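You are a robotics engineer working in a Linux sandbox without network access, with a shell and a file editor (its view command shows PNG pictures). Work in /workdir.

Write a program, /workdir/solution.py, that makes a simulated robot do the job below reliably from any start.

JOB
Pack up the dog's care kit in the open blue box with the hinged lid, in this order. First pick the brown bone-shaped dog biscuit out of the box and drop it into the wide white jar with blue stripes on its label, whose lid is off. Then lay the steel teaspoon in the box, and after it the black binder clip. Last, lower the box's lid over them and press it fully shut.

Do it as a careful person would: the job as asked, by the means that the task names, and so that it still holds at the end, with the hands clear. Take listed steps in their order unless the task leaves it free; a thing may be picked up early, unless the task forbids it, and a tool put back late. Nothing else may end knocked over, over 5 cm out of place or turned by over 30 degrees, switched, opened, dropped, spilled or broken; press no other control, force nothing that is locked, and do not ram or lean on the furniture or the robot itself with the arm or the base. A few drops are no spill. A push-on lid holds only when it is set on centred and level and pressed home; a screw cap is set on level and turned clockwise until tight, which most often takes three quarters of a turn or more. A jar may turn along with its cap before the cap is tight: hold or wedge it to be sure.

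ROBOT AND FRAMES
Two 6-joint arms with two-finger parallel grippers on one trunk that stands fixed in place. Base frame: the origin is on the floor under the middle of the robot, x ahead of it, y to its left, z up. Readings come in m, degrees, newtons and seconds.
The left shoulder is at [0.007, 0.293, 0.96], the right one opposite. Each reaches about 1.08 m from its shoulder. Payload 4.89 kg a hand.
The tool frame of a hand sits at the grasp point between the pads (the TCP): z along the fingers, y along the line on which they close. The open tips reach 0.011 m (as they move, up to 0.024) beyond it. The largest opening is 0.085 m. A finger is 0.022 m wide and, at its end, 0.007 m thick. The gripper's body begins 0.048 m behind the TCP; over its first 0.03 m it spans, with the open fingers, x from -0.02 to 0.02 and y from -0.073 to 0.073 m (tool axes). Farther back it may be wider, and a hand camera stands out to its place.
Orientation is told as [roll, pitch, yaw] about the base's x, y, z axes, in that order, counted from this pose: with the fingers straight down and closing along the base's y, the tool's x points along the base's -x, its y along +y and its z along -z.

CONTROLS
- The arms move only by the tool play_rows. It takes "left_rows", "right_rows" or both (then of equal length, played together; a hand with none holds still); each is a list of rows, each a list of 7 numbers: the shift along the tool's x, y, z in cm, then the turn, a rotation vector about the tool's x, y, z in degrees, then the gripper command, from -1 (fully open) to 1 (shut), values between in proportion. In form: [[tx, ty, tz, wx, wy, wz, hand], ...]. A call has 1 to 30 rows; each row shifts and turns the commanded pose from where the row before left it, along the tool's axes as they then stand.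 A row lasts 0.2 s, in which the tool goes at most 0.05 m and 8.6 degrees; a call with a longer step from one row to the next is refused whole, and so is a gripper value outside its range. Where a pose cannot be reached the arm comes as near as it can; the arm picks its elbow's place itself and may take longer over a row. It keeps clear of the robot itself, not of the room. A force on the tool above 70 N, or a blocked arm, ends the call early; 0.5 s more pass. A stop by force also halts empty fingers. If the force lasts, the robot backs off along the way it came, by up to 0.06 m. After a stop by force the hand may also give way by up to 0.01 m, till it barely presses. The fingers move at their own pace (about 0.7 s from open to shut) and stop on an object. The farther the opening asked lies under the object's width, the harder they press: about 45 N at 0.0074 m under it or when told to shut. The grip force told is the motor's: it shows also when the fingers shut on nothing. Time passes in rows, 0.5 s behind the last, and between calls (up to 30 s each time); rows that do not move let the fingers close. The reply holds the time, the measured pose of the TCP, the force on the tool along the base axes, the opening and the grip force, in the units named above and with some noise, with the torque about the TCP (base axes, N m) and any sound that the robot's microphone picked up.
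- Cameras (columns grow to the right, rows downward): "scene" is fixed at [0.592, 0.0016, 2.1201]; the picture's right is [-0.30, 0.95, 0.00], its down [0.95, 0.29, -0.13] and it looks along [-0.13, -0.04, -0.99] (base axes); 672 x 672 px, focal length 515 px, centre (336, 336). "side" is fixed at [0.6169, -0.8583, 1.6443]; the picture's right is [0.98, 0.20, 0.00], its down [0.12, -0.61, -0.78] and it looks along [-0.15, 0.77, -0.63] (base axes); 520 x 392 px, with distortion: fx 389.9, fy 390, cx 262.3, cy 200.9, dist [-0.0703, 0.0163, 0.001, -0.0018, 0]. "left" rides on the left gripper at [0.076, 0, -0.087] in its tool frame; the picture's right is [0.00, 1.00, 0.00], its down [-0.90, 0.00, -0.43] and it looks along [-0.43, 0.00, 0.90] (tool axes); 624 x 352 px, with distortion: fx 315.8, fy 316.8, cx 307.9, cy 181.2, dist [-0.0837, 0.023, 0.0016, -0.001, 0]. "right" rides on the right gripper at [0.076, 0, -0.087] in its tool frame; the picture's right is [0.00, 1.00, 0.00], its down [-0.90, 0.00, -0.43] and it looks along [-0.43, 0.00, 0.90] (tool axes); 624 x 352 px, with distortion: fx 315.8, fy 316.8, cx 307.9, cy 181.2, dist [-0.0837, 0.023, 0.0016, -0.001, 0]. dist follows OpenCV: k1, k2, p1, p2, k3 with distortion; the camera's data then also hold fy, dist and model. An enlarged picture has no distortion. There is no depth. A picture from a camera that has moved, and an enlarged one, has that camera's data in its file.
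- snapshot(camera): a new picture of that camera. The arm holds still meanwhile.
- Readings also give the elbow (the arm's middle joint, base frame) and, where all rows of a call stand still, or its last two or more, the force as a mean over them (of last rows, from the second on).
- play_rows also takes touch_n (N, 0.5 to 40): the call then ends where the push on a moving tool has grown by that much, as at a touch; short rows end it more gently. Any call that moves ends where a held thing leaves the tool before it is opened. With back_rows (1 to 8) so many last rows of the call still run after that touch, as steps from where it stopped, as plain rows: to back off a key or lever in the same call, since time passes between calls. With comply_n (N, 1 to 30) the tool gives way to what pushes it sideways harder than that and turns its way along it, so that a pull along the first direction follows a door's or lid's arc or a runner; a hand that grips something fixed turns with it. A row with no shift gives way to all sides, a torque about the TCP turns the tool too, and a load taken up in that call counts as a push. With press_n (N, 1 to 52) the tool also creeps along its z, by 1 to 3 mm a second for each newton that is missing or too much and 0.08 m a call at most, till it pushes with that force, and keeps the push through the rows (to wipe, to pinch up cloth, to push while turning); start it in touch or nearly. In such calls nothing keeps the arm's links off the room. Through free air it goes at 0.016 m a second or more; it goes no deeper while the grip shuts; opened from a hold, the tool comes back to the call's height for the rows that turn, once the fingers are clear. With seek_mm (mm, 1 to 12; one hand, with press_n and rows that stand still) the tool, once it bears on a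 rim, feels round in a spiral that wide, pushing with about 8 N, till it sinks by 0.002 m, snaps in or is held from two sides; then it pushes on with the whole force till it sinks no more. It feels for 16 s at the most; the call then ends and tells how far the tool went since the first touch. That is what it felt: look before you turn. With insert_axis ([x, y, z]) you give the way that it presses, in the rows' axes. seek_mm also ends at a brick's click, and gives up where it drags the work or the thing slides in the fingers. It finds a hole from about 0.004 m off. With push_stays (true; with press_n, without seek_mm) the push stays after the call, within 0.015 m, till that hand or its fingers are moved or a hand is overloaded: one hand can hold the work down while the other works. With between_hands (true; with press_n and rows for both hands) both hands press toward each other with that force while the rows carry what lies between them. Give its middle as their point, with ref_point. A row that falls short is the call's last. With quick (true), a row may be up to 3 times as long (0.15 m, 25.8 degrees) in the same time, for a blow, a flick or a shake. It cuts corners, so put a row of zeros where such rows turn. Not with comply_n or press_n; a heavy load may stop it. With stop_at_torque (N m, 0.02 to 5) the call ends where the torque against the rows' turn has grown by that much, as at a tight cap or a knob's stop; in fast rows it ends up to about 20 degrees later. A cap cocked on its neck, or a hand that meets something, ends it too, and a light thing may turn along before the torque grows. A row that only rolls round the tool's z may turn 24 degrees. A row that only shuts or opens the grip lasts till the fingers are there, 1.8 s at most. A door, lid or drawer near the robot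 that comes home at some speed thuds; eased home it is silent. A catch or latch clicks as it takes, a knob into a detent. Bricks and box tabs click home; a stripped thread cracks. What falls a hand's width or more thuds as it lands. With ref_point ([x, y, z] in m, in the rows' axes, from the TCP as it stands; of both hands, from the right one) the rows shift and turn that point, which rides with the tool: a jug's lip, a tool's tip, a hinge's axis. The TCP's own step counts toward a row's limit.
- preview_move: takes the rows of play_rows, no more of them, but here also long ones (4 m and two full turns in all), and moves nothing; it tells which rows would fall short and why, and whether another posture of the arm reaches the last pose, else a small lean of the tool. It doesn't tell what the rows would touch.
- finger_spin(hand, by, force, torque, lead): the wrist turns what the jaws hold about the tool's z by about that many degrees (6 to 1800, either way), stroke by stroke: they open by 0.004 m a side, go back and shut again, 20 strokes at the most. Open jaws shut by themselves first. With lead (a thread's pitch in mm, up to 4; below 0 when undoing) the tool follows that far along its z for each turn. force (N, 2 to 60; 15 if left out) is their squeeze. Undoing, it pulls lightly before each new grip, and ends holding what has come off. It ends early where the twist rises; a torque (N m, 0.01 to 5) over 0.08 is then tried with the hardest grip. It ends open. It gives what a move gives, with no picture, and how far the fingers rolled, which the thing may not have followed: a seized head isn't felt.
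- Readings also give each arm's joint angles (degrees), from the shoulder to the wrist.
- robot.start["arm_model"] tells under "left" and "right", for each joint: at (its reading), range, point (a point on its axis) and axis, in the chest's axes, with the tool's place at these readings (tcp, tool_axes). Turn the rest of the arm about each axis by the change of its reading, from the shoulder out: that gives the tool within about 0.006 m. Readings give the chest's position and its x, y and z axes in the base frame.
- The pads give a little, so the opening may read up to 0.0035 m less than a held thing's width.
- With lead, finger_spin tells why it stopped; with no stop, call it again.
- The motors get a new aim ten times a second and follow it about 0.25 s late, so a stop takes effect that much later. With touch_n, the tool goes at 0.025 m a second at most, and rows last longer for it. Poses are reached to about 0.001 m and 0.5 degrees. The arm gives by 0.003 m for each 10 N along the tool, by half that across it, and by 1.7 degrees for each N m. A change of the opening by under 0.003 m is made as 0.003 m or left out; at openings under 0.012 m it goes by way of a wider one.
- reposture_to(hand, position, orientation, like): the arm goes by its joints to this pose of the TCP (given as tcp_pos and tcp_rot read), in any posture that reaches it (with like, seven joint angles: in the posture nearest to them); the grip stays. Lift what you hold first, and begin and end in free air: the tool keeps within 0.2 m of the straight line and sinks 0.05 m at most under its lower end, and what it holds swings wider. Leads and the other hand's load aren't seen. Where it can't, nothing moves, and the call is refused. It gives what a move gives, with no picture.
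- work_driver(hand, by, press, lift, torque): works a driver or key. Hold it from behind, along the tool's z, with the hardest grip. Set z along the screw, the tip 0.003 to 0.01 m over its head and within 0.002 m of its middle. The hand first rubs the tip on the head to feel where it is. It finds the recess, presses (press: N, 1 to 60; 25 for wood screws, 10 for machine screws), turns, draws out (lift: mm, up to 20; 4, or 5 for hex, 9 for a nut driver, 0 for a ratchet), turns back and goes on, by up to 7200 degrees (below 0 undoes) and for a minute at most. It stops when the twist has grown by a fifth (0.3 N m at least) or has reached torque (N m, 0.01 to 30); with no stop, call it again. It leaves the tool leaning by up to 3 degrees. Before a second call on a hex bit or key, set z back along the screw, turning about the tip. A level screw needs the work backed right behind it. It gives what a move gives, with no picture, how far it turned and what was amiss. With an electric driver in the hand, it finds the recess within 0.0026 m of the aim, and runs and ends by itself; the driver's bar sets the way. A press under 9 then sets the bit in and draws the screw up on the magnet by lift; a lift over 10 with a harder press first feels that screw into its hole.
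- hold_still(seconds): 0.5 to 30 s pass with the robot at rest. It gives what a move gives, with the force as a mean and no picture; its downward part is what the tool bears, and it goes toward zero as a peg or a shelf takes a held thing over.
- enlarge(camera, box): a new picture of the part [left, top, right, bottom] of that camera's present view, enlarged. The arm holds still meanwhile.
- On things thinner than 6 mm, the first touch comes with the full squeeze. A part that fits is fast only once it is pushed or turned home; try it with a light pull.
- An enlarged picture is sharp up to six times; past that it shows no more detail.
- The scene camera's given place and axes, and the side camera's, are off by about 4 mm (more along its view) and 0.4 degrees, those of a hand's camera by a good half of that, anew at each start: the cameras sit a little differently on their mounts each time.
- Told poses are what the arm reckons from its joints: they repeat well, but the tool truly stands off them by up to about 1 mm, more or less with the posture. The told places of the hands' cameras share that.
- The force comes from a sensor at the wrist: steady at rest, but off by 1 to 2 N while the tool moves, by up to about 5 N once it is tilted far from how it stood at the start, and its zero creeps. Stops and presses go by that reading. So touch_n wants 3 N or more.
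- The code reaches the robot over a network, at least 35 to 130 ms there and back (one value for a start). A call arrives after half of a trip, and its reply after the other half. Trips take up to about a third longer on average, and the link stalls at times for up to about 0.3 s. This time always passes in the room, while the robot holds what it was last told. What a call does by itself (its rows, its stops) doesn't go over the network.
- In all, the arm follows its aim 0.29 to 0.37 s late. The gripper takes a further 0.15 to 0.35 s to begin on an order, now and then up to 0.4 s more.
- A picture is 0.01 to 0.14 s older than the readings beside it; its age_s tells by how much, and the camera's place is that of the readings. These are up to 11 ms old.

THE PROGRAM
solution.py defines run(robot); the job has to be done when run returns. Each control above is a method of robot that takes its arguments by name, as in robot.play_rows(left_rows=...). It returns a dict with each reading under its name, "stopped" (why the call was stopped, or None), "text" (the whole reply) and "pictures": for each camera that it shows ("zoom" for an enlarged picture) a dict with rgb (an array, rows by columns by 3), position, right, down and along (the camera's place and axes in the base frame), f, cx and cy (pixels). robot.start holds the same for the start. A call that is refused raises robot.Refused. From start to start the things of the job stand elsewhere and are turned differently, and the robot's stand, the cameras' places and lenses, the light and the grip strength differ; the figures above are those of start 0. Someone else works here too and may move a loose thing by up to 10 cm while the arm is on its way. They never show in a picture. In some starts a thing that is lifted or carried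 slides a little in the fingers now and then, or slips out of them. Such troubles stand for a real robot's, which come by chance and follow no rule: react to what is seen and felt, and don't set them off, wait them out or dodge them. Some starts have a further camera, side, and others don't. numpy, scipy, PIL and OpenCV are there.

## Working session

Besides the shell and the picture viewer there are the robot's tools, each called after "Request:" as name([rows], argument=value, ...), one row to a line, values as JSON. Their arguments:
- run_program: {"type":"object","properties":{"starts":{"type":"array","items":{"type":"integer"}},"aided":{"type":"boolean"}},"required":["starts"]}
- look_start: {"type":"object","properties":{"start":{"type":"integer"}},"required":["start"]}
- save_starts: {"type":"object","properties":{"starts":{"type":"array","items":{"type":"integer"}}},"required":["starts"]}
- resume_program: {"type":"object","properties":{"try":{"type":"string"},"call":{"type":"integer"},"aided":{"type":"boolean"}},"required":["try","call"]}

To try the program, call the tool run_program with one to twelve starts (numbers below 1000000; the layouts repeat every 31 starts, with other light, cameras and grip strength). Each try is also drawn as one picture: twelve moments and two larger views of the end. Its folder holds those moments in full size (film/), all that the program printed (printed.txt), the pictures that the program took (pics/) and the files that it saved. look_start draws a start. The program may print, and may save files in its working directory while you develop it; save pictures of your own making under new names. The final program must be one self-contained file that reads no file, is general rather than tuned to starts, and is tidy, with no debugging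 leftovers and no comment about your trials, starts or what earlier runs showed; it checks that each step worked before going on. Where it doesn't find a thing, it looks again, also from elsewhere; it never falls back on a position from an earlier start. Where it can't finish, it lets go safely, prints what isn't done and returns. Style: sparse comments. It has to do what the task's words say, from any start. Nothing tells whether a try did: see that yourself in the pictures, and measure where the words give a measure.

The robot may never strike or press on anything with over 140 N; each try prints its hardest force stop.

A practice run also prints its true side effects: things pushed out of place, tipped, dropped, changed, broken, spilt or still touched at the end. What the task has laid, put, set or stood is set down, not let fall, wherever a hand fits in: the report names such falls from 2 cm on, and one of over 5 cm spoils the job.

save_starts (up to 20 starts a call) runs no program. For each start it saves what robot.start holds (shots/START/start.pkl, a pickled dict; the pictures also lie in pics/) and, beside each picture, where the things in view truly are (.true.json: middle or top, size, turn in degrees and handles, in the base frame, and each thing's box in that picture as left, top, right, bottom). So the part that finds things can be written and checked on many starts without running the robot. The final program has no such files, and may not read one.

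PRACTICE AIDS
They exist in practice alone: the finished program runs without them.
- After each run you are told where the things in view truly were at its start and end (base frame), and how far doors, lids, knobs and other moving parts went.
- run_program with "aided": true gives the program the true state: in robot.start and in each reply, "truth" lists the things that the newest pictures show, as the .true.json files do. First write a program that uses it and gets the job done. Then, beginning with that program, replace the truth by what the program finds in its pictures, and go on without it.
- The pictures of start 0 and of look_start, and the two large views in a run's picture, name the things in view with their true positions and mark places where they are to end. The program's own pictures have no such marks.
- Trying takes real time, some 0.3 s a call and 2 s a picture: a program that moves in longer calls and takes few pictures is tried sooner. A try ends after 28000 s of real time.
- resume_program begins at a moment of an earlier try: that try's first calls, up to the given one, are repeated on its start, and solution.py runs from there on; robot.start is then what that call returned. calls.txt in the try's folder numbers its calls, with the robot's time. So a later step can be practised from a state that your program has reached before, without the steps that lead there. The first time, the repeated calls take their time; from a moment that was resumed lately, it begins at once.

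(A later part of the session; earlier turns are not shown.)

```bash
cd /workdir && sed -n 430,860p solution.py
```

```text
def match(view, thing, centre, half, z, step, yaws, allowed=None, boxed=False):
    """The best fit of the thing's outline, with calm ground round it, to a map of the view: score and spot."""
    reach = max(np.abs(thing.extent[:2])) + 0.022
    rgb, valid, points = view.plan(centre, np.add(half, reach), z, step)
    wanted = np.all(np.abs(points[..., :2] - centre[:2]) <= half, -1)
    if allowed:
        wanted = wanted * allowed(points[..., :2])
    best = (0.0, None)
    if not (wanted.any() and valid.any()):
        return best
    evidence = np.float32(valid * (unlike_box(rgb, valid, step) if boxed else thing.evidence(rgb, step)))
    clutter = np.float32(np.where(valid, np.maximum(evidence, 0 if boxed else unlike_counter(rgb, valid, step)), 0.25))
    hidden = np.float32(0.35 * ~valid)
    x, y = np.mgrid[-int(reach / step):int(reach / step) + 1, -int(reach / step):int(reach / step) + 1] * step

    def weigh(image, kernel):
        return cv2.filter2D(image, -1, np.float32(kernel), borderType=cv2.BORDER_CONSTANT)

    for yaw in yaws:
        c, s = heading(yaw)
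        parts = thing.shape(c * x + s * y, c * y - s * x)
        model = np.max([level * np.clip(0.5 - d / 0.002, 0, 1) for d, level in parts], 0)
        distance = np.min([d for d, _ in parts], 0)
        ring = (distance > 0.007) & (distance < 0.022)
        fit = weigh(evidence, 2 * model) - weigh(evidence ** 2, distance < 0.006) + weigh(hidden, model ** 2)
        score = (fit / np.sum(model ** 2) - weigh(clutter, ring / ring.sum())) * wanted
        peak = np.unravel_index(score.argmax(), score.shape)
        if score[peak] > best[0]:
            best = (float(score[peak]), np.array([*points[peak][:2], yaw]))
    return best


def locate(view, thing, centre, half, z, yaws, allowed, boxed):
    score, spot = match(view, thing, centre, half, z, 0.002, yaws, allowed, boxed)
    if score < 0.15:
        return score, spot
    return match(view, thing, spot, 0.006, z, 0.001, spot[2] + np.arange(-7.5, 8, 1.5), allowed, boxed)


def steel_by_rim(view, box):
    """A function that tells how much like steel the view looks toward points in and round the box."""
    step, z = 0.001, box.z + Box.RIM
    rgb, inside, points = view.within(box.solids(-0.004)[:1]).plan(box.middle, 0.22, z, step)
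    evidence = np.where(inside, unlike_box(rgb, inside, step), 0.35)
    rgb, outside, _ = view.without(box.solids(0.004)).plan(box.middle, 0.22, z, step)
    evidence = np.where(outside, glitter(rgb, step) ** 2, evidence)

    def toward(places):
        rays = places - view.origin
        flat = view.origin + rays * (z - view.origin[2]) / rays[..., 2:] - points[0, 0]
        return ndimage.map_coordinates(evidence, np.moveaxis(flat[..., :2] / step, -1, 0), order=0)
    return toward


def locate_leaning(view, box):
    """The best fit of the spoon resting on the box's rim: score, its middle, and its direction in space."""
    steel = steel_by_rim(view, box)
    a, b = np.mgrid[-0.1:0.101:0.005, -0.024:0.025:0.003].reshape(2, -1)
    distance = np.min([d for d, _ in spoon_shape(a, b)], 0)
    body, ring, beyond = distance < 0, np.abs(distance - 0.008) < 0.003, (distance > 0.005) & (np.abs(b) < 0.004)
    weights = body / body.sum() - ring / ring.sum() - 0.7 * beyond / beyond.sum()
    a, b, weights = (values[weights != 0] for values in (a, b, weights))
    inner, rim = (box.place(rounded(0.066 - by, 0.1015 - by, 0.022 - by, Box.RIM + 0.002, 250)) for by in (0.006, 0))
    crossings = rim[ndimage.maximum_filter(steel(inner), 5, mode="wrap") > 0.7]
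    turns, best = np.array([spin(0, 0, yaw) for yaw in range(0, 360, 4)]), (0.0, None, None)
    for crossing, offset, foot in product(crossings, np.arange(-0.06, 0.061, 0.008), (0.07, -0.07)):
        if abs(foot - offset) > 0.06:
            slope = Box.RIM / (foot - offset)
            along = np.array([np.sqrt(1 - slope ** 2), 0, -slope])
            scores = steel(crossing + (np.outer(a - offset, along) + np.outer(b, [0, 1, 0])) @ turns) @ weights
            if scores.max() > best[0]:
                along = along @ turns[scores.argmax()]
                best = (scores.max(), crossing - offset * along, along)
    return best


JAR = "jar"
JAR_HEIGHT, JAR_RADIUS = 0.103, 0.052


def locate_jar(view, centre, half, counter, allowed=None):
    """The jar's mouth shows as a bright ring round a darker inside: score and spot."""
    step = 0.0015
    rgb, valid, points = view.plan(centre, np.add(half, 0.06), counter + JAR_HEIGHT, step)
    level = np.log(rgb.mean(2))
    total, count = np.zeros((2, *level.shape), np.float32)

    def sampled(image, offset):
        return cv2.warpAffine(image, np.c_[np.eye(2), -offset[::-1] / step], level.shape[::-1])

    for angle in range(0, 360, 6):
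        rim, inner, deep = (radius * heading(angle) for radius in (0.0435, 0.038, 0.02))
        seen = sampled(np.float32(valid), rim) * sampled(np.float32(valid), inner) > 0.99
        edge, depth = (sampled(level, rim) - sampled(level, at) for at in (inner, deep))
        total += seen * np.clip(np.minimum(edge / 0.4, depth / 0.4), -0.5, 1)
        count += seen
    score = total / np.maximum(count, 36) * np.all(np.abs(points[..., :2] - centre[:2]) <= half, -1)
    if allowed:
        score *= allowed(points[..., :2])
    score = cv2.GaussianBlur(score, (0, 0), 1)
    peak = np.unravel_index(score.argmax(), score.shape)
    return float(score[peak]), np.array([*points[peak][:2], 0])


@dataclass(frozen=True)
class Hold:
    """How the hand stands to a thing: turn is its yaw less the thing's, and the thing hangs by droop under the tips."""
    thing: Thing
    offset: float
    turn: float
    width: float
    opening: float
    pitch: float = 0
    roll: float = 0
    droop: float = 0

    def corner(self):
        """How far the lowest corner of a leaning finger hangs under the middle of the tips."""
        return np.abs(np.sin(np.radians([self.pitch, self.roll]))) @ [0.011, self.opening / 2 + 0.007]

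    def pose(self, spot, floor):
        """The hand's pose with its tips on the floor round the thing."""
        yaw = wrap(spot[2] + self.turn)
        lean = spin(0, 0, yaw) @ [self.roll, self.pitch, 0]
        pose = np.array([*spot[:2] + self.offset * heading(spot[2]), floor + self.corner(), *lean[:2], yaw])
        pose[:3] -= axes_of(pose)[:, 2] * tip_reach(self.opening)
        return pose

    def spot(self, pose):
        """Where the held thing is, and the height of its underside."""
        tips = pose[:3] + axes_of(pose)[:, 2] * tip_reach(self.opening)
        yaw = pose[5] - self.turn
        return np.array([*tips[:2] - self.offset * heading(yaw), yaw]), tips[2] - self.corner()


class Scene:
    """What is known of the counter: the box, the spots of the other things, and the space seen to be empty."""

    def __init__(self, box, views):
        self.box, self.spots = box, {}
        ground = np.mgrid[0.2:1.1:0.005, -0.8:0.8:0.01, box.z:box.z + 0.5][..., 0].transpose(1, 2, 0)
        bare = np.max([view.sample(view.bare(), ground) for view in views], 0) > 0.5
        bare = ndimage.binary_opening(bare, np.ones((8, 1)))
        fronts = ground[bare.argmax(0), 0, 0][bare.any(0)]
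        self.edge = min(np.median(fronts) if len(fronts) else np.inf, box.x - 0.07)
        self.cells = np.moveaxis(np.mgrid[self.edge + 0.02:self.edge + 0.6:0.01, -0.8:0.8:0.01,
                                          box.z + 0.01:box.z + 0.195:0.01], 0, -1)
        self.empty = np.zeros(self.cells.shape[:3], bool)
        for view in views:
            self.carve(view)

    def carve(self, view):
        rows = self.cells.reshape(len(self.cells), -1, 3)
        self.empty |= view.sample(view.bare(), rows).reshape(self.empty.shape) > 0.9

    def seen_low(self, xy):
        """Whether nothing tall can stand at these places."""
        index = np.moveaxis((xy - self.cells[0, 0, 0, :2]) / 0.01, -1, 0)
        return ndimage.map_coordinates(self.empty[..., :10].any(2), index, order=0, mode="nearest")

    def take(self, thing):
        """The place of a thing that has been picked up is empty; gives its spot."""
        spot = self.spots.pop(thing)
        self.empty[cKDTree(thing.footprint(spot)).query(self.cells[:, :, 0, :2])[0] < 0.03] = True
        return spot

    def move_box(self, box):
        """What lies in the box goes with it when it has been moved."""
        old, self.box = self.box, box
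        if not box.stands_at(old):
            for thing, spot in self.spots.items():
                if old.contains(spot):
                    self.spots[thing] = np.r_[box.place(np.r_[old.local(spot), 0])[:2], spot[2] + box.yaw - old.yaw]

    def floor(self, spot):
        return self.box.z + Box.FLOOR * self.box.contains(spot)

    def jar_surface(self):
        ring = rounded(JAR_RADIUS, JAR_RADIUS, JAR_RADIUS, 0)[::3]
        top = ring + [0, 0, JAR_HEIGHT]
        return np.r_[lofted(ring, top, 10), lofted(top * [0.2, 0.2, 1], top, 4)] + [*self.spots[JAR][:2], self.box.z]

    def obstacles(self, but=None):
        """Points on all that is in the way. Where a known thing stands, its model replaces the rough map."""
        known = {None: self.box.surface()}
        for thing, spot in self.spots.items():
            if thing is JAR:
                known[thing] = self.jar_surface()
            else:
                flat = thing.footprint(spot)
                known[thing] = np.c_[flat, np.full(len(flat), self.floor(spot) + 0.7 * thing.extent[3])]
        columns = self.cells[:, :, 0, :2]
        near = cKDTree(np.concatenate(list(known.values()))[:, :2]).query(columns, distance_upper_bound=0.03)[0]
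        filled = np.logical_and.accumulate(~self.empty, 2)
        filled &= (np.isinf(near) & ~self.box.contains(columns) & filled[..., 2])[..., None]
        filled &= ndimage.binary_opening(filled, np.ones((2, 2, 1)))
        skin = filled & ~ndimage.binary_erosion(filled)
        return cKDTree(np.concatenate([self.cells[skin]] + [p for k, p in known.items() if k is None or k is not but]))

    def spot_in(self, view, thing, centre, half, shunned=(), yaws=range(-180, 180, 6)):
        """Looks for a thing round centre, on the counter and in the box: score and spot."""
        def allowed(xy):
            fresh = np.all([np.linalg.norm(xy - s[:2], axis=-1) > 0.03 for s in shunned], 0)
            return (xy[..., 0] > self.edge - 0.01) & fresh

        if thing is JAR:
            return locate_jar(view, centre, half, self.box.z, allowed)
        drop = [np.array(list(product((self.edge - 0.12, self.edge + 0.002), (y, y + 0.05), (self.box.z,))))
                for y in np.arange(-0.8, 0.8, 0.05)]
        hidden = self.box.solids(0.007) + drop + ([self.jar_surface()] if JAR in self.spots else [])
        z = self.box.z + thing.extent[3] / 2
        view = view.without([piece for other, spot in self.spots.items() if other not in (thing, JAR)
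                             for piece in other.solids(spot, self.floor(spot))])
        found = [locate(view.without(hidden), thing, centre, half, z, yaws,
                        lambda xy: allowed(xy) * np.where(self.seen_low(xy), 1, 0.75), False)]
        inner = self.box.middle
        if np.all(np.abs(inner - centre[:2]) < np.add(half, 0.1)):
            inside = view.within(self.box.solids(-0.006)[:1])
            found.append(locate(inside, thing, inner, 0.1, z + Box.FLOOR, yaws, lambda xy: (
                allowed(xy) & self.box.contains(xy) & np.all(np.abs(xy - centre[:2]) <= half, -1)), True))
        return max(found, key=lambda pair: pair[0])


class Planner:
    """Chooses poses and ways for one hand that keep clear of all but the named thing, and within reach."""

    def __init__(self, scene, hand, but=None):
        self.scene, self.hand, self.obstacles = scene, hand, scene.obstacles(but)

    def crowding(self, pose, opening, margin, load=None):
        """0 while the hand and its load keep the margin, 1 at a touch, more in a collision."""
        axes = axes_of(pose)
        points = self.obstacles.data[self.obstacles.query_ball_point(pose[:3] - 0.06 * axes[:, 2], 0.125 + margin)]
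        gaps = [block_gap((points - pose[:3]) @ axes, finger_blocks(opening) + WRIST_BLOCKS),
                spare_reach(self.hand.side, pose)]
        # Wall cupboards hang over the back of a counter, and the wrist stands 0.3 m over the TCP.
        wrist = pose[:3] - 0.3 * axes[:, 2]
        gaps.append(max(self.scene.edge + 0.32 - wrist[0], self.scene.box.z + 0.46 - wrist[2]))
        if load:
            spot, bottom = load.spot(pose)
            gaps.append(0.7 * block_gap((points - [*spot[:2], bottom]) @ spin(0, 0, spot[2]),
                                        [(*load.thing.extent[:3], -0.003 - load.droop, load.thing.extent[3])]))
        return np.sum(np.maximum(1 - np.array(gaps) / margin, 0) ** 3)

    def low_road(self, goal):
        """The farthest pose on the level way toward the goal to which the load can be carried without climbing."""
        last, hold, least = self.hand.pose, self.hand.hold, np.inf
        for pose in [last] + along_way([last, np.r_[goal[:2], last[2], goal[3:]]], 0.01):
            crowding = self.crowding(pose, hold.opening, 0.025, hold)
            if crowding > least + 0.01:
                break
            last, least = pose, min(least, crowding)
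        return last

    def route(self, goal):
        """A short way to the goal that keeps clear."""
        start, opening = self.hand.pose, self.hand.read("opening")
        front = min(start[0], goal[0], self.scene.edge + 0.12)
        bends = [[], [(goal[0], start[1])], [(start[0], goal[1])], [(front, start[1]), (front, goal[1])]]
        heights = [*np.arange(min(start[2], goal[2]), self.scene.box.z + 0.28, 0.015), max(start[2], goal[2])]
        ways = [[start, goal]]
        for bend, z in product(bends, heights):
            places = [start[:2], *bend, goal[:2]]
            turns = np.linspace(start[3:], goal[3:], len(places))
            ways.append([start, *(np.array([*xy, z, *t]) for xy, t in zip(places, turns)), goal])
        options = [(np.linalg.norm(np.diff(way, axis=0)[:, :3], axis=1).sum(), way) for way in ways]
        return cheapest(options, lambda way: (
            self.crowding(pose, opening, 0.02, self.hand.hold) for pose in along_way(way, 0.012)))[1:]

    def vantage(self, point, yaw=0, rises=(0.14, 0.19, 0.25)):
        """A pose from which the hand's camera sees the point."""
        options = []
        for rise, turned, lean in product(rises, (yaw, 0, 45, -45, 90, -90), (0, 12, 24)):
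            pose = np.array([*point, 0, -lean, turned])
            pose[:3] -= axes_of(pose)[:, 2] * rise
            options.append((3 * rise + 0.01 * lean + 0.001 * abs(turned - yaw), pose))
        pose = cheapest(options, lambda pose: [self.crowding(pose, max(FORK, self.hand.asked), 0.02)], limit=1)
        if pose is None:
            raise Trouble("there is no room for the hand to look")
        return pose

    def descent(self, hold, spot, load=None, above=0.0):
        pose = hold.pose(spot, self.scene.floor(spot) + above)
        return (self.crowding(raised(pose, rise), hold.opening, 0.012, load) / 2 for rise in (0, 0.02, HOVER))

    def rate(self, hold, spot):
        """A cost for leaning and for turning the hand far."""
        yaw = wrap(spot[2] + hold.turn)
        cost = 0.004 * (abs(hold.pitch) + abs(hold.roll)) + 0.0005 * abs(yaw - self.hand.pose[5])
        return cost if abs(yaw) <= MAX_YAW else np.inf

    def hold(self, thing, spot, grips=None, above=0.0):
        """The plainest hold for which the hand fits in, if any."""
        options, rolls = [], (0,) if thing.brittle else (0, 7, -7)
        for (rank, (offset, width, turn)), flip, slack, pitch, roll in product(
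                enumerate(grips or thing.grips), (0, 180), (0.017, 0.011), (0, 8, -8, 16, -16, 26, -26), rolls):
            hold = Hold(thing, offset, turn + flip, width, width + slack, pitch, roll)
            cost = 0.04 * rank + 0.002 * turn + 0.1 * (slack < 0.017) + 0.01 * abs(roll) + 0.2 * (abs(pitch) > 16)
            options.append((cost + self.rate(hold, spot), hold))
        return cheapest(options, lambda hold: self.descent(hold, spot, above=above), limit=0.2)

    def stroke(self, thing, start, end, height):
        """The poses between which the shut tips pass at a height over the spots, if the hand fits in."""
        tips = [Hold(thing, thing.seat, turn, 0, 0, *lean) for turn in range(0, 360, 90)
                for lean in product((0, 10, -10, 20, -20), repeat=2)]
        tip = cheapest([(self.rate(tip, start), tip) for tip in tips], limit=0.3, penalty=lambda tip: (
            part / 2 for spot in np.linspace(start, end, 3) for part in self.descent(tip, spot, above=height)))
        return tip and [tip.pose(spot, self.scene.floor(start) + height) for spot in (start, end)]

    def drag(self, thing, spot):
        """The stroke that slides a hemmed-in thing to where it can be taken."""
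        def awkwardness(goal):
            hold = self.hold(thing, goal)
            yield self.rate(hold, goal) + 3 * sum(self.descent(hold, goal, hold)) if hold else np.inf
            yield 0 if self.stroke(thing, spot, goal, thing.extent[3]) else np.inf

        box, front = self.scene.box, min(thing.footprint(spot)[:, 0].min(), self.scene.edge + 0.01)
        goals = [(far, shifted(spot, far, way)) for far in (0.025, 0.05, 0.08) for way in range(0, 360, 30)]
        goal = cheapest([(far, goal) for far, goal in goals if box.contains(goal) == box.contains(spot)
                         and thing.footprint(goal)[:, 0].min() >= front], awkwardness)
        if goal is None:
            raise Trouble(f"there is no room for the hand at the {thing.name}")
        return self.stroke(thing, spot, goal, thing.extent[3])

    def berth(self):
        """A free spot in the box for the held thing, toward the front so that room is left."""
        box, hold, options = self.scene.box, self.hand.hold, []
        middle = sum(hold.thing.extent[:2]) / 2
        for x, y, yaw in product(np.arange(-0.03, 0.031, 0.006), (0, 0.02, -0.02, 0.04, -0.04),
                                 box.yaw + np.arange(0, 360, 90)):
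            spot = np.array([*box.place(np.array([x, y, 0]))[:2] - middle * heading(yaw), yaw])
            if box.contains(hold.thing.footprint(spot)).all():
                options.append((5 * abs(x + 0.03) + 3 * abs(y) + self.rate(hold, spot), spot))
        opened = replace(hold, opening=hold.width + 0.009)
        return cheapest(options, lambda spot: self.descent(opened, spot, opened))

    def jar_pose(self):
        """A pose with the held biscuit in the middle of the jar's mouth, or just over it if the grip is too wide."""
        jar, options = self.scene.spots[JAR], []
        z = self.scene.box.z + JAR_HEIGHT + (0.004 if self.hand.hold.width > 0.04 else -0.028)
        for yaw, lean in product(range(-120, 121, 30), (0, 10)):
            hold = replace(self.hand.hold, pitch=-lean * heading(yaw)[0], roll=-lean * heading(yaw)[1])
            pose = hold.pose(np.array([*jar[:2], yaw - hold.turn]), z)
            options.append((0.001 * abs(yaw) + 0.02 * lean, pose))
        return cheapest(options, lambda pose: (
            self.crowding(raised(pose, rise), self.hand.hold.opening + 0.008, 0.02) for rise in (0, 0.035, 0.07)))


class Hand:
    def __init__(self, robot, side):
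        self.robot, self.side = robot, side
        self.reading = robot.start
        self.asked = FULL_OPENING
        self.white = None
        self.hold = None
        self.home = np.array([0.42, 0.35 * SIDES[side], 1.27, 0, -15, 0])

    def read(self, name):
        return self.reading[f"{self.side}_{name}"]

    @property
    def pose(self):
        axes = Rotation.from_euler("xyz", self.read("tcp_rot"), degrees=True).as_matrix() @ DOWN
        return pose_of(self.read("tcp_pos"), axes)

    def holding(self):
        return self.read("opening") > 0.001 and self.read("grip_force") > 1.2

    def send(self, steps, **options):
        rows = [[*map(float, step), 1 - 2 * self.asked / FULL_OPENING] for step in steps]
        try:
            self.reading = self.robot.play_rows(**{f"{self.side}_rows": rows}, **options)
        except self.robot.Refused as refusal:
            raise Trouble(f"a move was refused: {refusal}")
        return self.reading["stopped"] or ""

    def play(self, steps, **options):
        """Plays rows with the present grip; tells whether a touch ended them."""
        for first in range(0, len(steps), 30):
            stopped = self.send(steps[first:first + 30], **options)
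            if self.hold and ("left the tool" in stopped or not self.holding()):
                lost, self.hold, self.asked = self.hold, None, self.hold.width + 0.009
                self.send([np.zeros(6)])
                raise Slip(lost.thing, lost.spot(self.pose)[0])
            if "as much as was asked" in stopped:
                return True
            if stopped:
                self.send([[0, 0, -0.5, 0, 0, 0]] * 8)
                raise Trouble(stopped)
        return False

    def move(self, poses, step=0.04, **options):
        way = [self.pose]
        way += along_way(way + list(poses), step)
        touched = self.play([[*100 * (b[:3] - a[:3]) @ axes_of(a),
                              *Rotation.from_matrix(axes_of(a).T @ axes_of(b)).as_rotvec(degrees=True)]
                             for a, b in zip(way, way[1:])], **options)
        if not touched and np.linalg.norm(self.pose[:3] - way[-1][:3]) > 0.02:
            raise Trouble("the hand fell short of its goal")
        return touched

    def feel_to(self, pose, beyond, force=3.5, step=0.0012):
        """Goes down to a pose and on by beyond, slowly at the end, till it touches; tells whether it did."""
        return (self.move([raised(pose, 0.02)], 0.005, touch_n=force)
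                or self.move([raised(pose, -beyond)], step, touch_n=force))

    def rise(self, by, step=0.01):
        self.move([raised(self.pose, by)], step)

    def grip(self, opening):
        self.asked = float(np.clip(opening, 0, FULL_OPENING))
        self.play([np.zeros(6)])

    def release(self, opening):
        self.hold = None
        self.grip(opening)

    def close_on(self, hold):
        """A brittle thing is squeezed only a little under its width, harder only if it bears too lightly."""
        for under in (0.002, 0.003, 0.004) if hold.thing.brittle else (hold.width,):
            if self.asked < hold.width:
                self.grip(hold.width + 0.005)
            self.grip(hold.width - under)
            self.play(np.zeros((3, 6)))
            if self.read("grip_force") > 4.5:
                break
        if not self.holding():
            self.grip(hold.opening)
            raise Trouble(f"the fingers closed beside the {hold.thing.name}")
        self.hold = replace(hold, opening=self.read("opening"), width=max(hold.width, self.read("opening")))
```

```bash
cd /workdir && sed -n 860,1292p solution.py
```

```text
        self.hold = replace(hold, opening=self.read("opening"), width=max(hold.width, self.read("opening")))

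    def look(self):
        view = View(self.robot.snapshot(camera=self.side)["pictures"][self.side], self.white)
        self.white = view.white
        return view.without_fingers(self.pose, self.read("opening"))


class Job:
    def __init__(self, robot):
        self.robot = robot
        self.hands = {side: Hand(robot, side) for side in SIDES}
        self.scene = None
        self.origin = None
        self.fallen = {}
        self.goes_in_box = Counter()

    def other(self, hand):
        return self.hands["right" if hand.side == "left" else "left"]

    def loaded_hand(self):
        return next((hand for hand in self.hands.values() if hand.hold), None)

    def travel(self, hand, goal, opening=None):
        """Takes a clear way to the goal, after the other hand has made room."""
        other = self.other(hand)
        if goal is not hand.home and not other.hold:
            self.travel(other, other.home)
        if opening is not None and opening < hand.asked:
            hand.grip(opening)
        if hand.hold and goal[2] > hand.pose[2] + 0.01:
            hand.move([Planner(self.scene, hand).low_road(goal)], 0.01)
        if not np.allclose(hand.pose, goal, atol=[0.0012] * 3 + [1] * 3):
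            way = Planner(self.scene, hand).route(goal) if self.scene else [goal]
            hand.move(way, 0.025 if hand.hold else 0.04)
        if opening is not None and opening > hand.asked:
            hand.grip(opening)

    def look(self, hand):
        view = hand.look()
        if self.scene:
            self.scene.carve(view)
        return view

    def view_of(self, hand, spot):
        point = [*spot[:2], self.scene.floor(spot)]
        self.travel(hand, Planner(self.scene, hand).vantage(point), FORK)
        return self.look(hand)

    def survey(self):
        views = []
        for inward in (0, 0.15, 0.25, -0.15):
            for hand in self.hands.values():
                self.travel(hand, hand.home - [0, inward * SIDES[hand.side], 0, 0, 0, 0] if inward else hand.home)
                views.append(self.look(hand))
            box = discover_box(views[-2:])
            if box and self.scene:
                self.scene.move_box(replace(box, z=self.scene.box.z))
                return
            if box:
                self.scene = Scene(box, views)
                self.scene.spots[BISCUIT] = np.array([box.x, box.y, 0])
                return
        raise Trouble("the blue box was not found")

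    def seen_box(self, hand, view):
        """The box as the hand's view and the waiting hand's show it."""
        aside = self.look(self.other(hand)).without_hand(hand.pose, hand.read("opening"))
        box, overlap = fit_box([view, aside], self.scene.box)
        if overlap < 0.8:
            self.survey()
            raise Trouble("the box is not as it was")
        return box

    def view_box(self, hand):
        view = self.view_of(hand, self.scene.box.middle)
        self.scene.move_box(self.seen_box(hand, view))
        return view

    def lookouts(self, hand):
        """Views of the counter from more and more places."""
        self.travel(hand, hand.home)
        yield self.look(hand)
        yield View(self.robot.snapshot(camera="scene")["pictures"]["scene"])
        for looker in (hand, self.other(hand)):
            side = SIDES[looker.side]
            for x, y, yaw in ((0.46, 0.08, 0), (0.56, 0.25, 0), (0.5, 0.55, 0), (0.56, 0.1, -60), (0.56, 0.3, 70)):
                self.travel(looker, np.array([x, side * y, 1.23, 0, -18, side * yaw]))
                yield self.look(looker)

    def search(self, thing, hand, shunned=()):
        """A thing counts as found where two views agree on it."""
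        scene, views, candidates, best = self.scene, [], [], (0, None)
        scene.spots.pop(thing, None)
        for view in self.lookouts(hand):
            views.append(view)
            score, spot = scene.spot_in(view, thing, np.array([scene.edge + 0.2, 0]), (0.21, 0.7), shunned)
            if score > 0.3:
                candidates.append((spot, {len(views) - 1: score}))
            for spot, scores in candidates:
                for index in set(range(len(views))) - set(scores):
                    scores[index] = scene.spot_in(views[index], thing, spot, 0.016)[0]
                best = max(best, (sum(sorted(scores.values())[-2:]) / 2, spot), key=lambda pair: pair[0])
            if best[0] > max(0.62 - 0.04 * len(views), 0.4):
                break
        if best[0] < 0.35:
            raise Trouble(f"the {getattr(thing, 'name', thing)} was not found")
        scene.spots[thing] = best[1]
        return best[1]

    def sight(self, view, thing, spot):
        """The thing's spot in a close view, or None."""
        score, seen = self.scene.spot_in(view, thing, spot, 0.12)
        if score < (0.55 if thing is JAR else thing.least_score):
            return None
        self.scene.spots[thing] = seen
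        return seen

    def find(self, thing, hand):
        """Looks closely where the thing was last, else searches. Gives the hand that is to take it, and its spot."""
        scene, shunned = self.scene, []
        spot = scene.spots.get(thing)
        for _ in range(3):
            if spot is None:
                spot = self.search(thing, hand, shunned)
                shunned.append(spot)
            nearer = self.hands["left" if spot[1] > scene.box.y - 0.12 else "right"]
            looker = hand if scene.box.contains(spot) else nearer
            spot = self.sight(self.view_of(looker, spot), thing, spot)
            if spot is not None:
                return looker, spot
        del scene.spots[thing]
        raise Trouble(f"the {thing.name} was not found")

    def still_at(self, hand, thing, spot):
        """The spot as the hand now sees it, or None if the thing has moved."""
        score, seen = self.scene.spot_in(self.look(hand), thing, spot, 0.02, yaws=spot[2] + np.arange(-18, 19, 6))
        if score > 0.38 and np.linalg.norm((seen - spot)[:2]) < 0.009 and abs(seen[2] - spot[2]) < 11:
            return seen
        return None

    def drag(self, thing, hand, spot):
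        """Slides a thing away from what hems it in, with the shut tips resting on it."""
        start, end = Planner(self.scene, hand, thing).drag(thing, spot)
        self.travel(hand, raised(start, HOVER), 0)
        if self.still_at(hand, thing, spot) is not None and hand.feel_to(start, 0.014, 3, 0.0006):
            gently = thing.brittle or self.scene.box.contains(spot)
            pressed = raised(hand.pose, -0.0006 if gently else -0.002)
            hand.move([pressed], 0.001)
            hand.move([pressed + end - start], 0.002, touch_n=3 if gently else 12)
        hand.rise(HOVER)
        self.view_box(hand)

    def lay_flat(self, thing, hand):
        """A fallen thing may stand on an edge: strokes pass just over its lying height till they leave it in peace."""
        hand, spot = self.find(thing, hand)
        for _ in range(3):
            way = min(spot[2] + np.array(thing.topples), key=lambda way: abs(wrap(way - self.fallen[thing][2])))
            stroke = Planner(self.scene, hand, thing).stroke(
                thing, shifted(spot, -0.024, way), shifted(spot, 0.018, way), thing.extent[3] + 0.007)
            if not stroke:
                return
            self.travel(hand, raised(stroke[0], HOVER), 0)
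            hand.move(stroke, 0.005, touch_n=3.5)
            hand.rise(HOVER)
            before, (hand, spot) = spot, self.find(thing, hand)
            if np.linalg.norm(spot[:2] - before[:2]) < 0.005:
                return

    def take_off_rim(self, hand):
        """Takes the spoon near its middle if it has fallen across the rim; tells whether it did."""
        scene, view = self.scene, self.view_box(hand)
        score, middle, along = locate_leaning(view, scene.box)
        if score < 0.33 or scene.spot_in(view, SPOON, scene.box.middle, 0.2)[0] > score + 0.25:
            return False
        planner, yaw = Planner(scene, hand, SPOON), np.degrees(np.arctan2(along[1], along[0]))
        for under, offset in product((0.012, 0.005), (0, -0.012, 0.012, -0.024, 0.024, -0.036)):
            point = middle + offset * along
            spot = shifted(np.r_[point[:2], yaw], -offset, yaw)
            above = max(point[2] - under - scene.floor(spot), 0.003)
            hold = planner.hold(SPOON, spot, [(offset, 0.016, 0)], above)
            if hold:
                pose = hold.pose(spot, scene.floor(spot) + above)
                self.travel(hand, raised(pose, 0.06), hold.opening)
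                hand.move([pose], 0.003, touch_n=3.5)
                hand.close_on(replace(hold, droop=above + 0.005))
                scene.spots.pop(SPOON, None)
                hand.rise(0.065)
                return True
        return False

    def pick(self, thing, hand):
        """Gives the hand that has taken the thing; None if it has fallen into its place and cannot be laid anew."""
        scene = self.scene
        if thing in self.fallen and thing is SPOON and self.take_off_rim(hand):
            return hand
        if thing in self.fallen and thing.topples:
            self.lay_flat(thing, hand)
            del self.fallen[thing]
        for _ in range(4):
            hand, spot = self.find(thing, hand)
            if thing is not BISCUIT and scene.box.holds(thing, spot):
                self.goes_in_box[thing] += 1
                if self.goes_in_box[thing] > 3:
                    return None
            hold = Planner(scene, hand, thing).hold(thing, spot)
            if hold is None:
                self.drag(thing, hand, spot)
                continue
            self.travel(hand, raised(hold.pose(spot, scene.floor(spot)), HOVER), hold.opening)
            spot = self.still_at(hand, thing, spot)
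            if spot is not None:
                break
        else:
            raise Trouble(f"the {thing.name} was not seen lying still and free")
        pose = hold.pose(spot, scene.floor(spot))
        hand.move([raised(pose, HOVER - 0.005)], 0.02)
        touched = hand.feel_to(pose, 0.012)
        high = hand.pose[2] - pose[2]
        hand.rise(0.001 + tip_reach(hold.width) - tip_reach(hold.opening))
        score, _ = scene.spot_in(self.look(hand), thing, spot, 0.012, yaws=[spot[2]])
        if not touched or high > 0.011 or score < 0.3:
            raise Trouble(f"the fingers did not come down round the {thing.name}")
        hand.close_on(hold)
        scene.box.z += high
        self.origin = scene.take(thing)
        hand.rise(0.025)
        return hand

    def check_load(self, hand, view):
        """Corrects the hold by how far the thing is seen to have slid along its length."""
        hold = hand.hold
        spot, bottom = hold.spot(hand.pose)
        ahead, aside = heading(spot[2]), heading(spot[2] + 90)
        score, seen = match(view, hold.thing, spot, 0.03, bottom + hold.thing.extent[3] / 2, 0.001, [spot[2]],
                            lambda xy: np.abs((xy - spot[:2]) @ aside) < 0.005)
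        if score > 0.25:
            hand.hold = replace(hold, offset=hold.offset - (seen - spot)[:2] @ ahead)

    def drop_in_jar(self, hand):
        scene = self.scene
        for _ in range(5):
            before = scene.spots[JAR] if JAR in scene.spots else self.search(JAR, self.other(hand))
            self.travel(hand, raised(Planner(scene, hand, JAR).jar_pose(), 0.065))
            view = self.look(hand)
            self.check_load(hand, view)
            if self.sight(view, JAR, before) is None:
                del scene.spots[JAR]
            elif np.linalg.norm(scene.spots[JAR] - before) < 0.012:
                pose = Planner(scene, hand, JAR).jar_pose()
                self.travel(hand, raised(pose, 0.05))
                if not hand.move([pose], 0.004, touch_n=3.5):
                    break
                hand.rise(0.04)
        else:
            raise Trouble("the biscuit did not go into the jar's mouth")
        hand.release(hand.hold.width + 0.007)
        hand.play(np.zeros((3, 6)))
        hand.rise(0.06)
        scene.spots[BISCUIT] = scene.spots[JAR]

    def in_jar(self, hand):
        """Looks into the jar from two sides for something brown on its floor."""
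        scene = self.scene
        for yaw in (0, 100):
            mouth = [*scene.spots[JAR][:2], scene.box.z + JAR_HEIGHT]
            self.travel(hand, Planner(scene, hand).vantage(mouth, yaw, rises=(0.085, 0.12)), FORK)
            view = self.look(hand)
            if self.sight(view, JAR, scene.spots[JAR]) is None:
                self.search(JAR, hand)
                continue
            inside = view.within([rounded(0.038, 0.038, 0.038, 0) + [*scene.spots[JAR][:2], mouth[2]]])
            rgb, valid, _ = inside.plan(scene.spots[JAR], 0.07, scene.box.z + 0.012, 0.002)
            if ndimage.binary_opening(valid & (brownness(rgb, 0.002) > 0.6), iterations=2).sum() * 0.002 ** 2 > 2e-4:
                return True
        return False

    def move_biscuit(self):
        scene, hand = self.scene, self.loaded_hand()
        if not hand:
            hand = self.hands["right"]
            if JAR not in scene.spots:
                self.search(JAR, hand)
            last = scene.spots.get(BISCUIT, scene.spots[JAR])
            if np.linalg.norm((last - scene.spots[JAR])[:2]) < 0.1 and self.in_jar(hand):
                scene.spots.pop(BISCUIT, None)
                return
            hand = self.pick(BISCUIT, hand)
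        self.drop_in_jar(hand)
        if not self.in_jar(hand):
            raise Trouble("the biscuit is not seen in the jar")
        del scene.spots[BISCUIT]

    def lay_in_box(self, hand):
        scene = self.scene
        for _ in range(4):
            spot = Planner(scene, hand).berth()
            self.travel(hand, raised(hand.hold.pose(spot, scene.floor(spot)), HOVER + hand.hold.droop))
            view = self.look(hand)
            self.check_load(hand, view)
            before = scene.box
            scene.move_box(self.seen_box(hand, view))
            if not scene.box.stands_at(before):
                continue
            spot = Planner(scene, hand).berth()
            pose = hand.hold.pose(spot, scene.floor(spot))
            self.travel(hand, np.r_[pose[:2], hand.pose[2], pose[3:]])
            hand.feel_to(pose, 0.01)
            if hand.pose[2] - pose[2] > 0.006:
                hand.move([pose], 0.002, touch_n=7)
            if hand.pose[2] - pose[2] < 0.016:
                break
            hand.rise(0.03)
        else:
            raise Trouble(f"the {hand.hold.thing.name} did not reach the floor of the box")
        hand.rise(0.001)
        scene.spots[hand.hold.thing] = spot
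        hand.release(hand.hold.width + 0.009)
        hand.rise(0.05)

    def strays(self, hand, things):
        """Those of the things that are not seen lying wholly in the box."""
        view = self.view_box(hand)
        spots = {thing: self.sight(view, thing, self.scene.box.middle) for thing in things}
        return [thing for thing, spot in spots.items() if spot is None or not self.scene.box.holds(thing, spot)]

    def pack(self, *things):
        """Lays the last of the things in the box, and again any other that is no longer in it."""
        thing = things[-1]
        for _ in range(3):
            hand = self.loaded_hand() or self.pick(thing, self.hands["left"])
            if hand:
                self.lay_in_box(hand)
            strays = self.strays(hand or self.hands["left"], things)
            if not strays:
                return
            thing = strays[0]
            self.fallen[thing] = self.scene.spots.get(thing, self.origin)
            print(f"Trying again: the {thing.name} is not seen in the box")
        raise Trouble(f"the {thing.name} is not seen in the box")

    def fork(self, hand, angle, back=0.0):
        """The open hand astride the lid's front edge: one finger pushes the lid, the other catches it."""
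        box = self.scene.box
        lean = np.clip(90 - angle, 12, 50)
        (cos, sin), (lean_cos, lean_sin) = heading(angle), heading(lean)
        along, across = np.array([lean_sin, 0, -lean_cos]), np.array([lean_cos, 0, lean_sin])
        point = (Box.HINGE + Box.LIP * np.array([-cos, 0, sin])
                 + across * (FORK / 2 - np.interp(angle, (20, 70, 100), (0.001, 0.01, 0.02)))
                 + along * (np.interp(angle, (10, 60, 100), (0.013, 0.03, 0.035)) - tip_reach(FORK) - back))
        return np.array([*box.place(point), *-lean * heading(box.yaw + 90), box.yaw - 90 * SIDES[hand.side]])

    def lower_lid(self, hand):
        box = self.scene.box
        self.travel(hand, self.fork(hand, box.angle, 0.06), 0.078)
        if not self.seen_box(hand, self.look(hand)).stands_at(box):
            raise Trouble("the box has moved")
        if hand.move([self.fork(hand, box.angle)], 0.005, touch_n=4):
            hand.move([self.fork(hand, box.angle, 0.06)], 0.01)
            raise Trouble("a finger came down on the lid")
        hand.grip(FORK)
        hand.move([self.fork(hand, angle) for angle in np.linspace(box.angle, 7, 50)[1:]])
        box.angle = 3
        hand.move([self.fork(hand, 7, 0.03)], 0.003)
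        hand.move([self.fork(hand, 7, 0.08)], 0.02)

    def touch_lid(self, hand, x):
        box = self.scene.box
        pose = np.array([*box.place(np.array([x, 0, Box.TOP + tip_reach(0)])), 0, 0, box.yaw])
        self.travel(hand, raised(pose, 0.035), 0)
        if not hand.feel_to(pose, 0.01, 4):
            raise Trouble("the lid was not felt")
        return hand.pose[2]

    def press_lid(self, hand):
        """Presses over the catch, harder and harder till it clicks; then the lid has to lie level."""
        self.touch_lid(hand, -0.045)
        for force in (10, 17, 25, 34, 43, 52):
            if "click" in hand.reading["text"]:
                break
            hand.play(np.zeros((6, 6)), press_n=force)
        hand.rise(0.015, 0.003)
        gape = self.touch_lid(hand, -0.045) - self.touch_lid(hand, 0.035)
        hand.rise(0.04)
        if gape > 0.002:
            raise Trouble(f"the lid's front stands {1000 * gape:.0f} mm high")

    def shut_lid(self):
        self.survey()
        hand = self.hands["left" if self.scene.box.y > 0 else "right"]
        if self.scene.box.angle > 45:
            self.view_box(hand)
            self.lower_lid(hand)
        self.view_box(hand)
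        self.press_lid(hand)

    def clear_hands(self):
        """Puts back what is still held and parks both hands."""
        hand = self.loaded_hand()
        if hand:
            pose = hand.hold.pose(self.origin, self.scene.floor(self.origin))
            self.travel(hand, raised(pose, HOVER))
            hand.feel_to(pose, 0.01)
            hand.release(hand.hold.width + 0.01)
            hand.rise(HOVER)
        for hand in self.hands.values():
            self.travel(hand, hand.home)

    def attempt(self, step):
        """Repeats a step that runs into trouble; tells whether it was done in the end."""
        for _ in range(ATTEMPTS):
            try:
                step()
                return True
            except Trouble as trouble:
                if isinstance(trouble, Slip):
                    self.scene.spots[trouble.thing] = self.fallen[trouble.thing] = trouble.spot
                print(f"Trouble: {trouble}.")
        return False


def run(robot):
    job = Job(robot)
    steps = {"find the box": job.survey,
             "drop the biscuit into the jar": job.move_biscuit,
             "lay the spoon in the box": lambda: job.pack(SPOON),
             "lay the clip in the box": lambda: job.pack(SPOON, CLIP),
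             "shut the lid": job.shut_lid}
    undone = list(dropwhile(lambda name: job.attempt(steps[name]), steps))
    if not job.attempt(job.clear_hands):
        undone.append("clear the hands")
    print(f"Not done: {', '.join(undone)}." if undone else
          "Done: the biscuit is in the jar, the spoon and the clip are in the box, and its lid is shut.")
```

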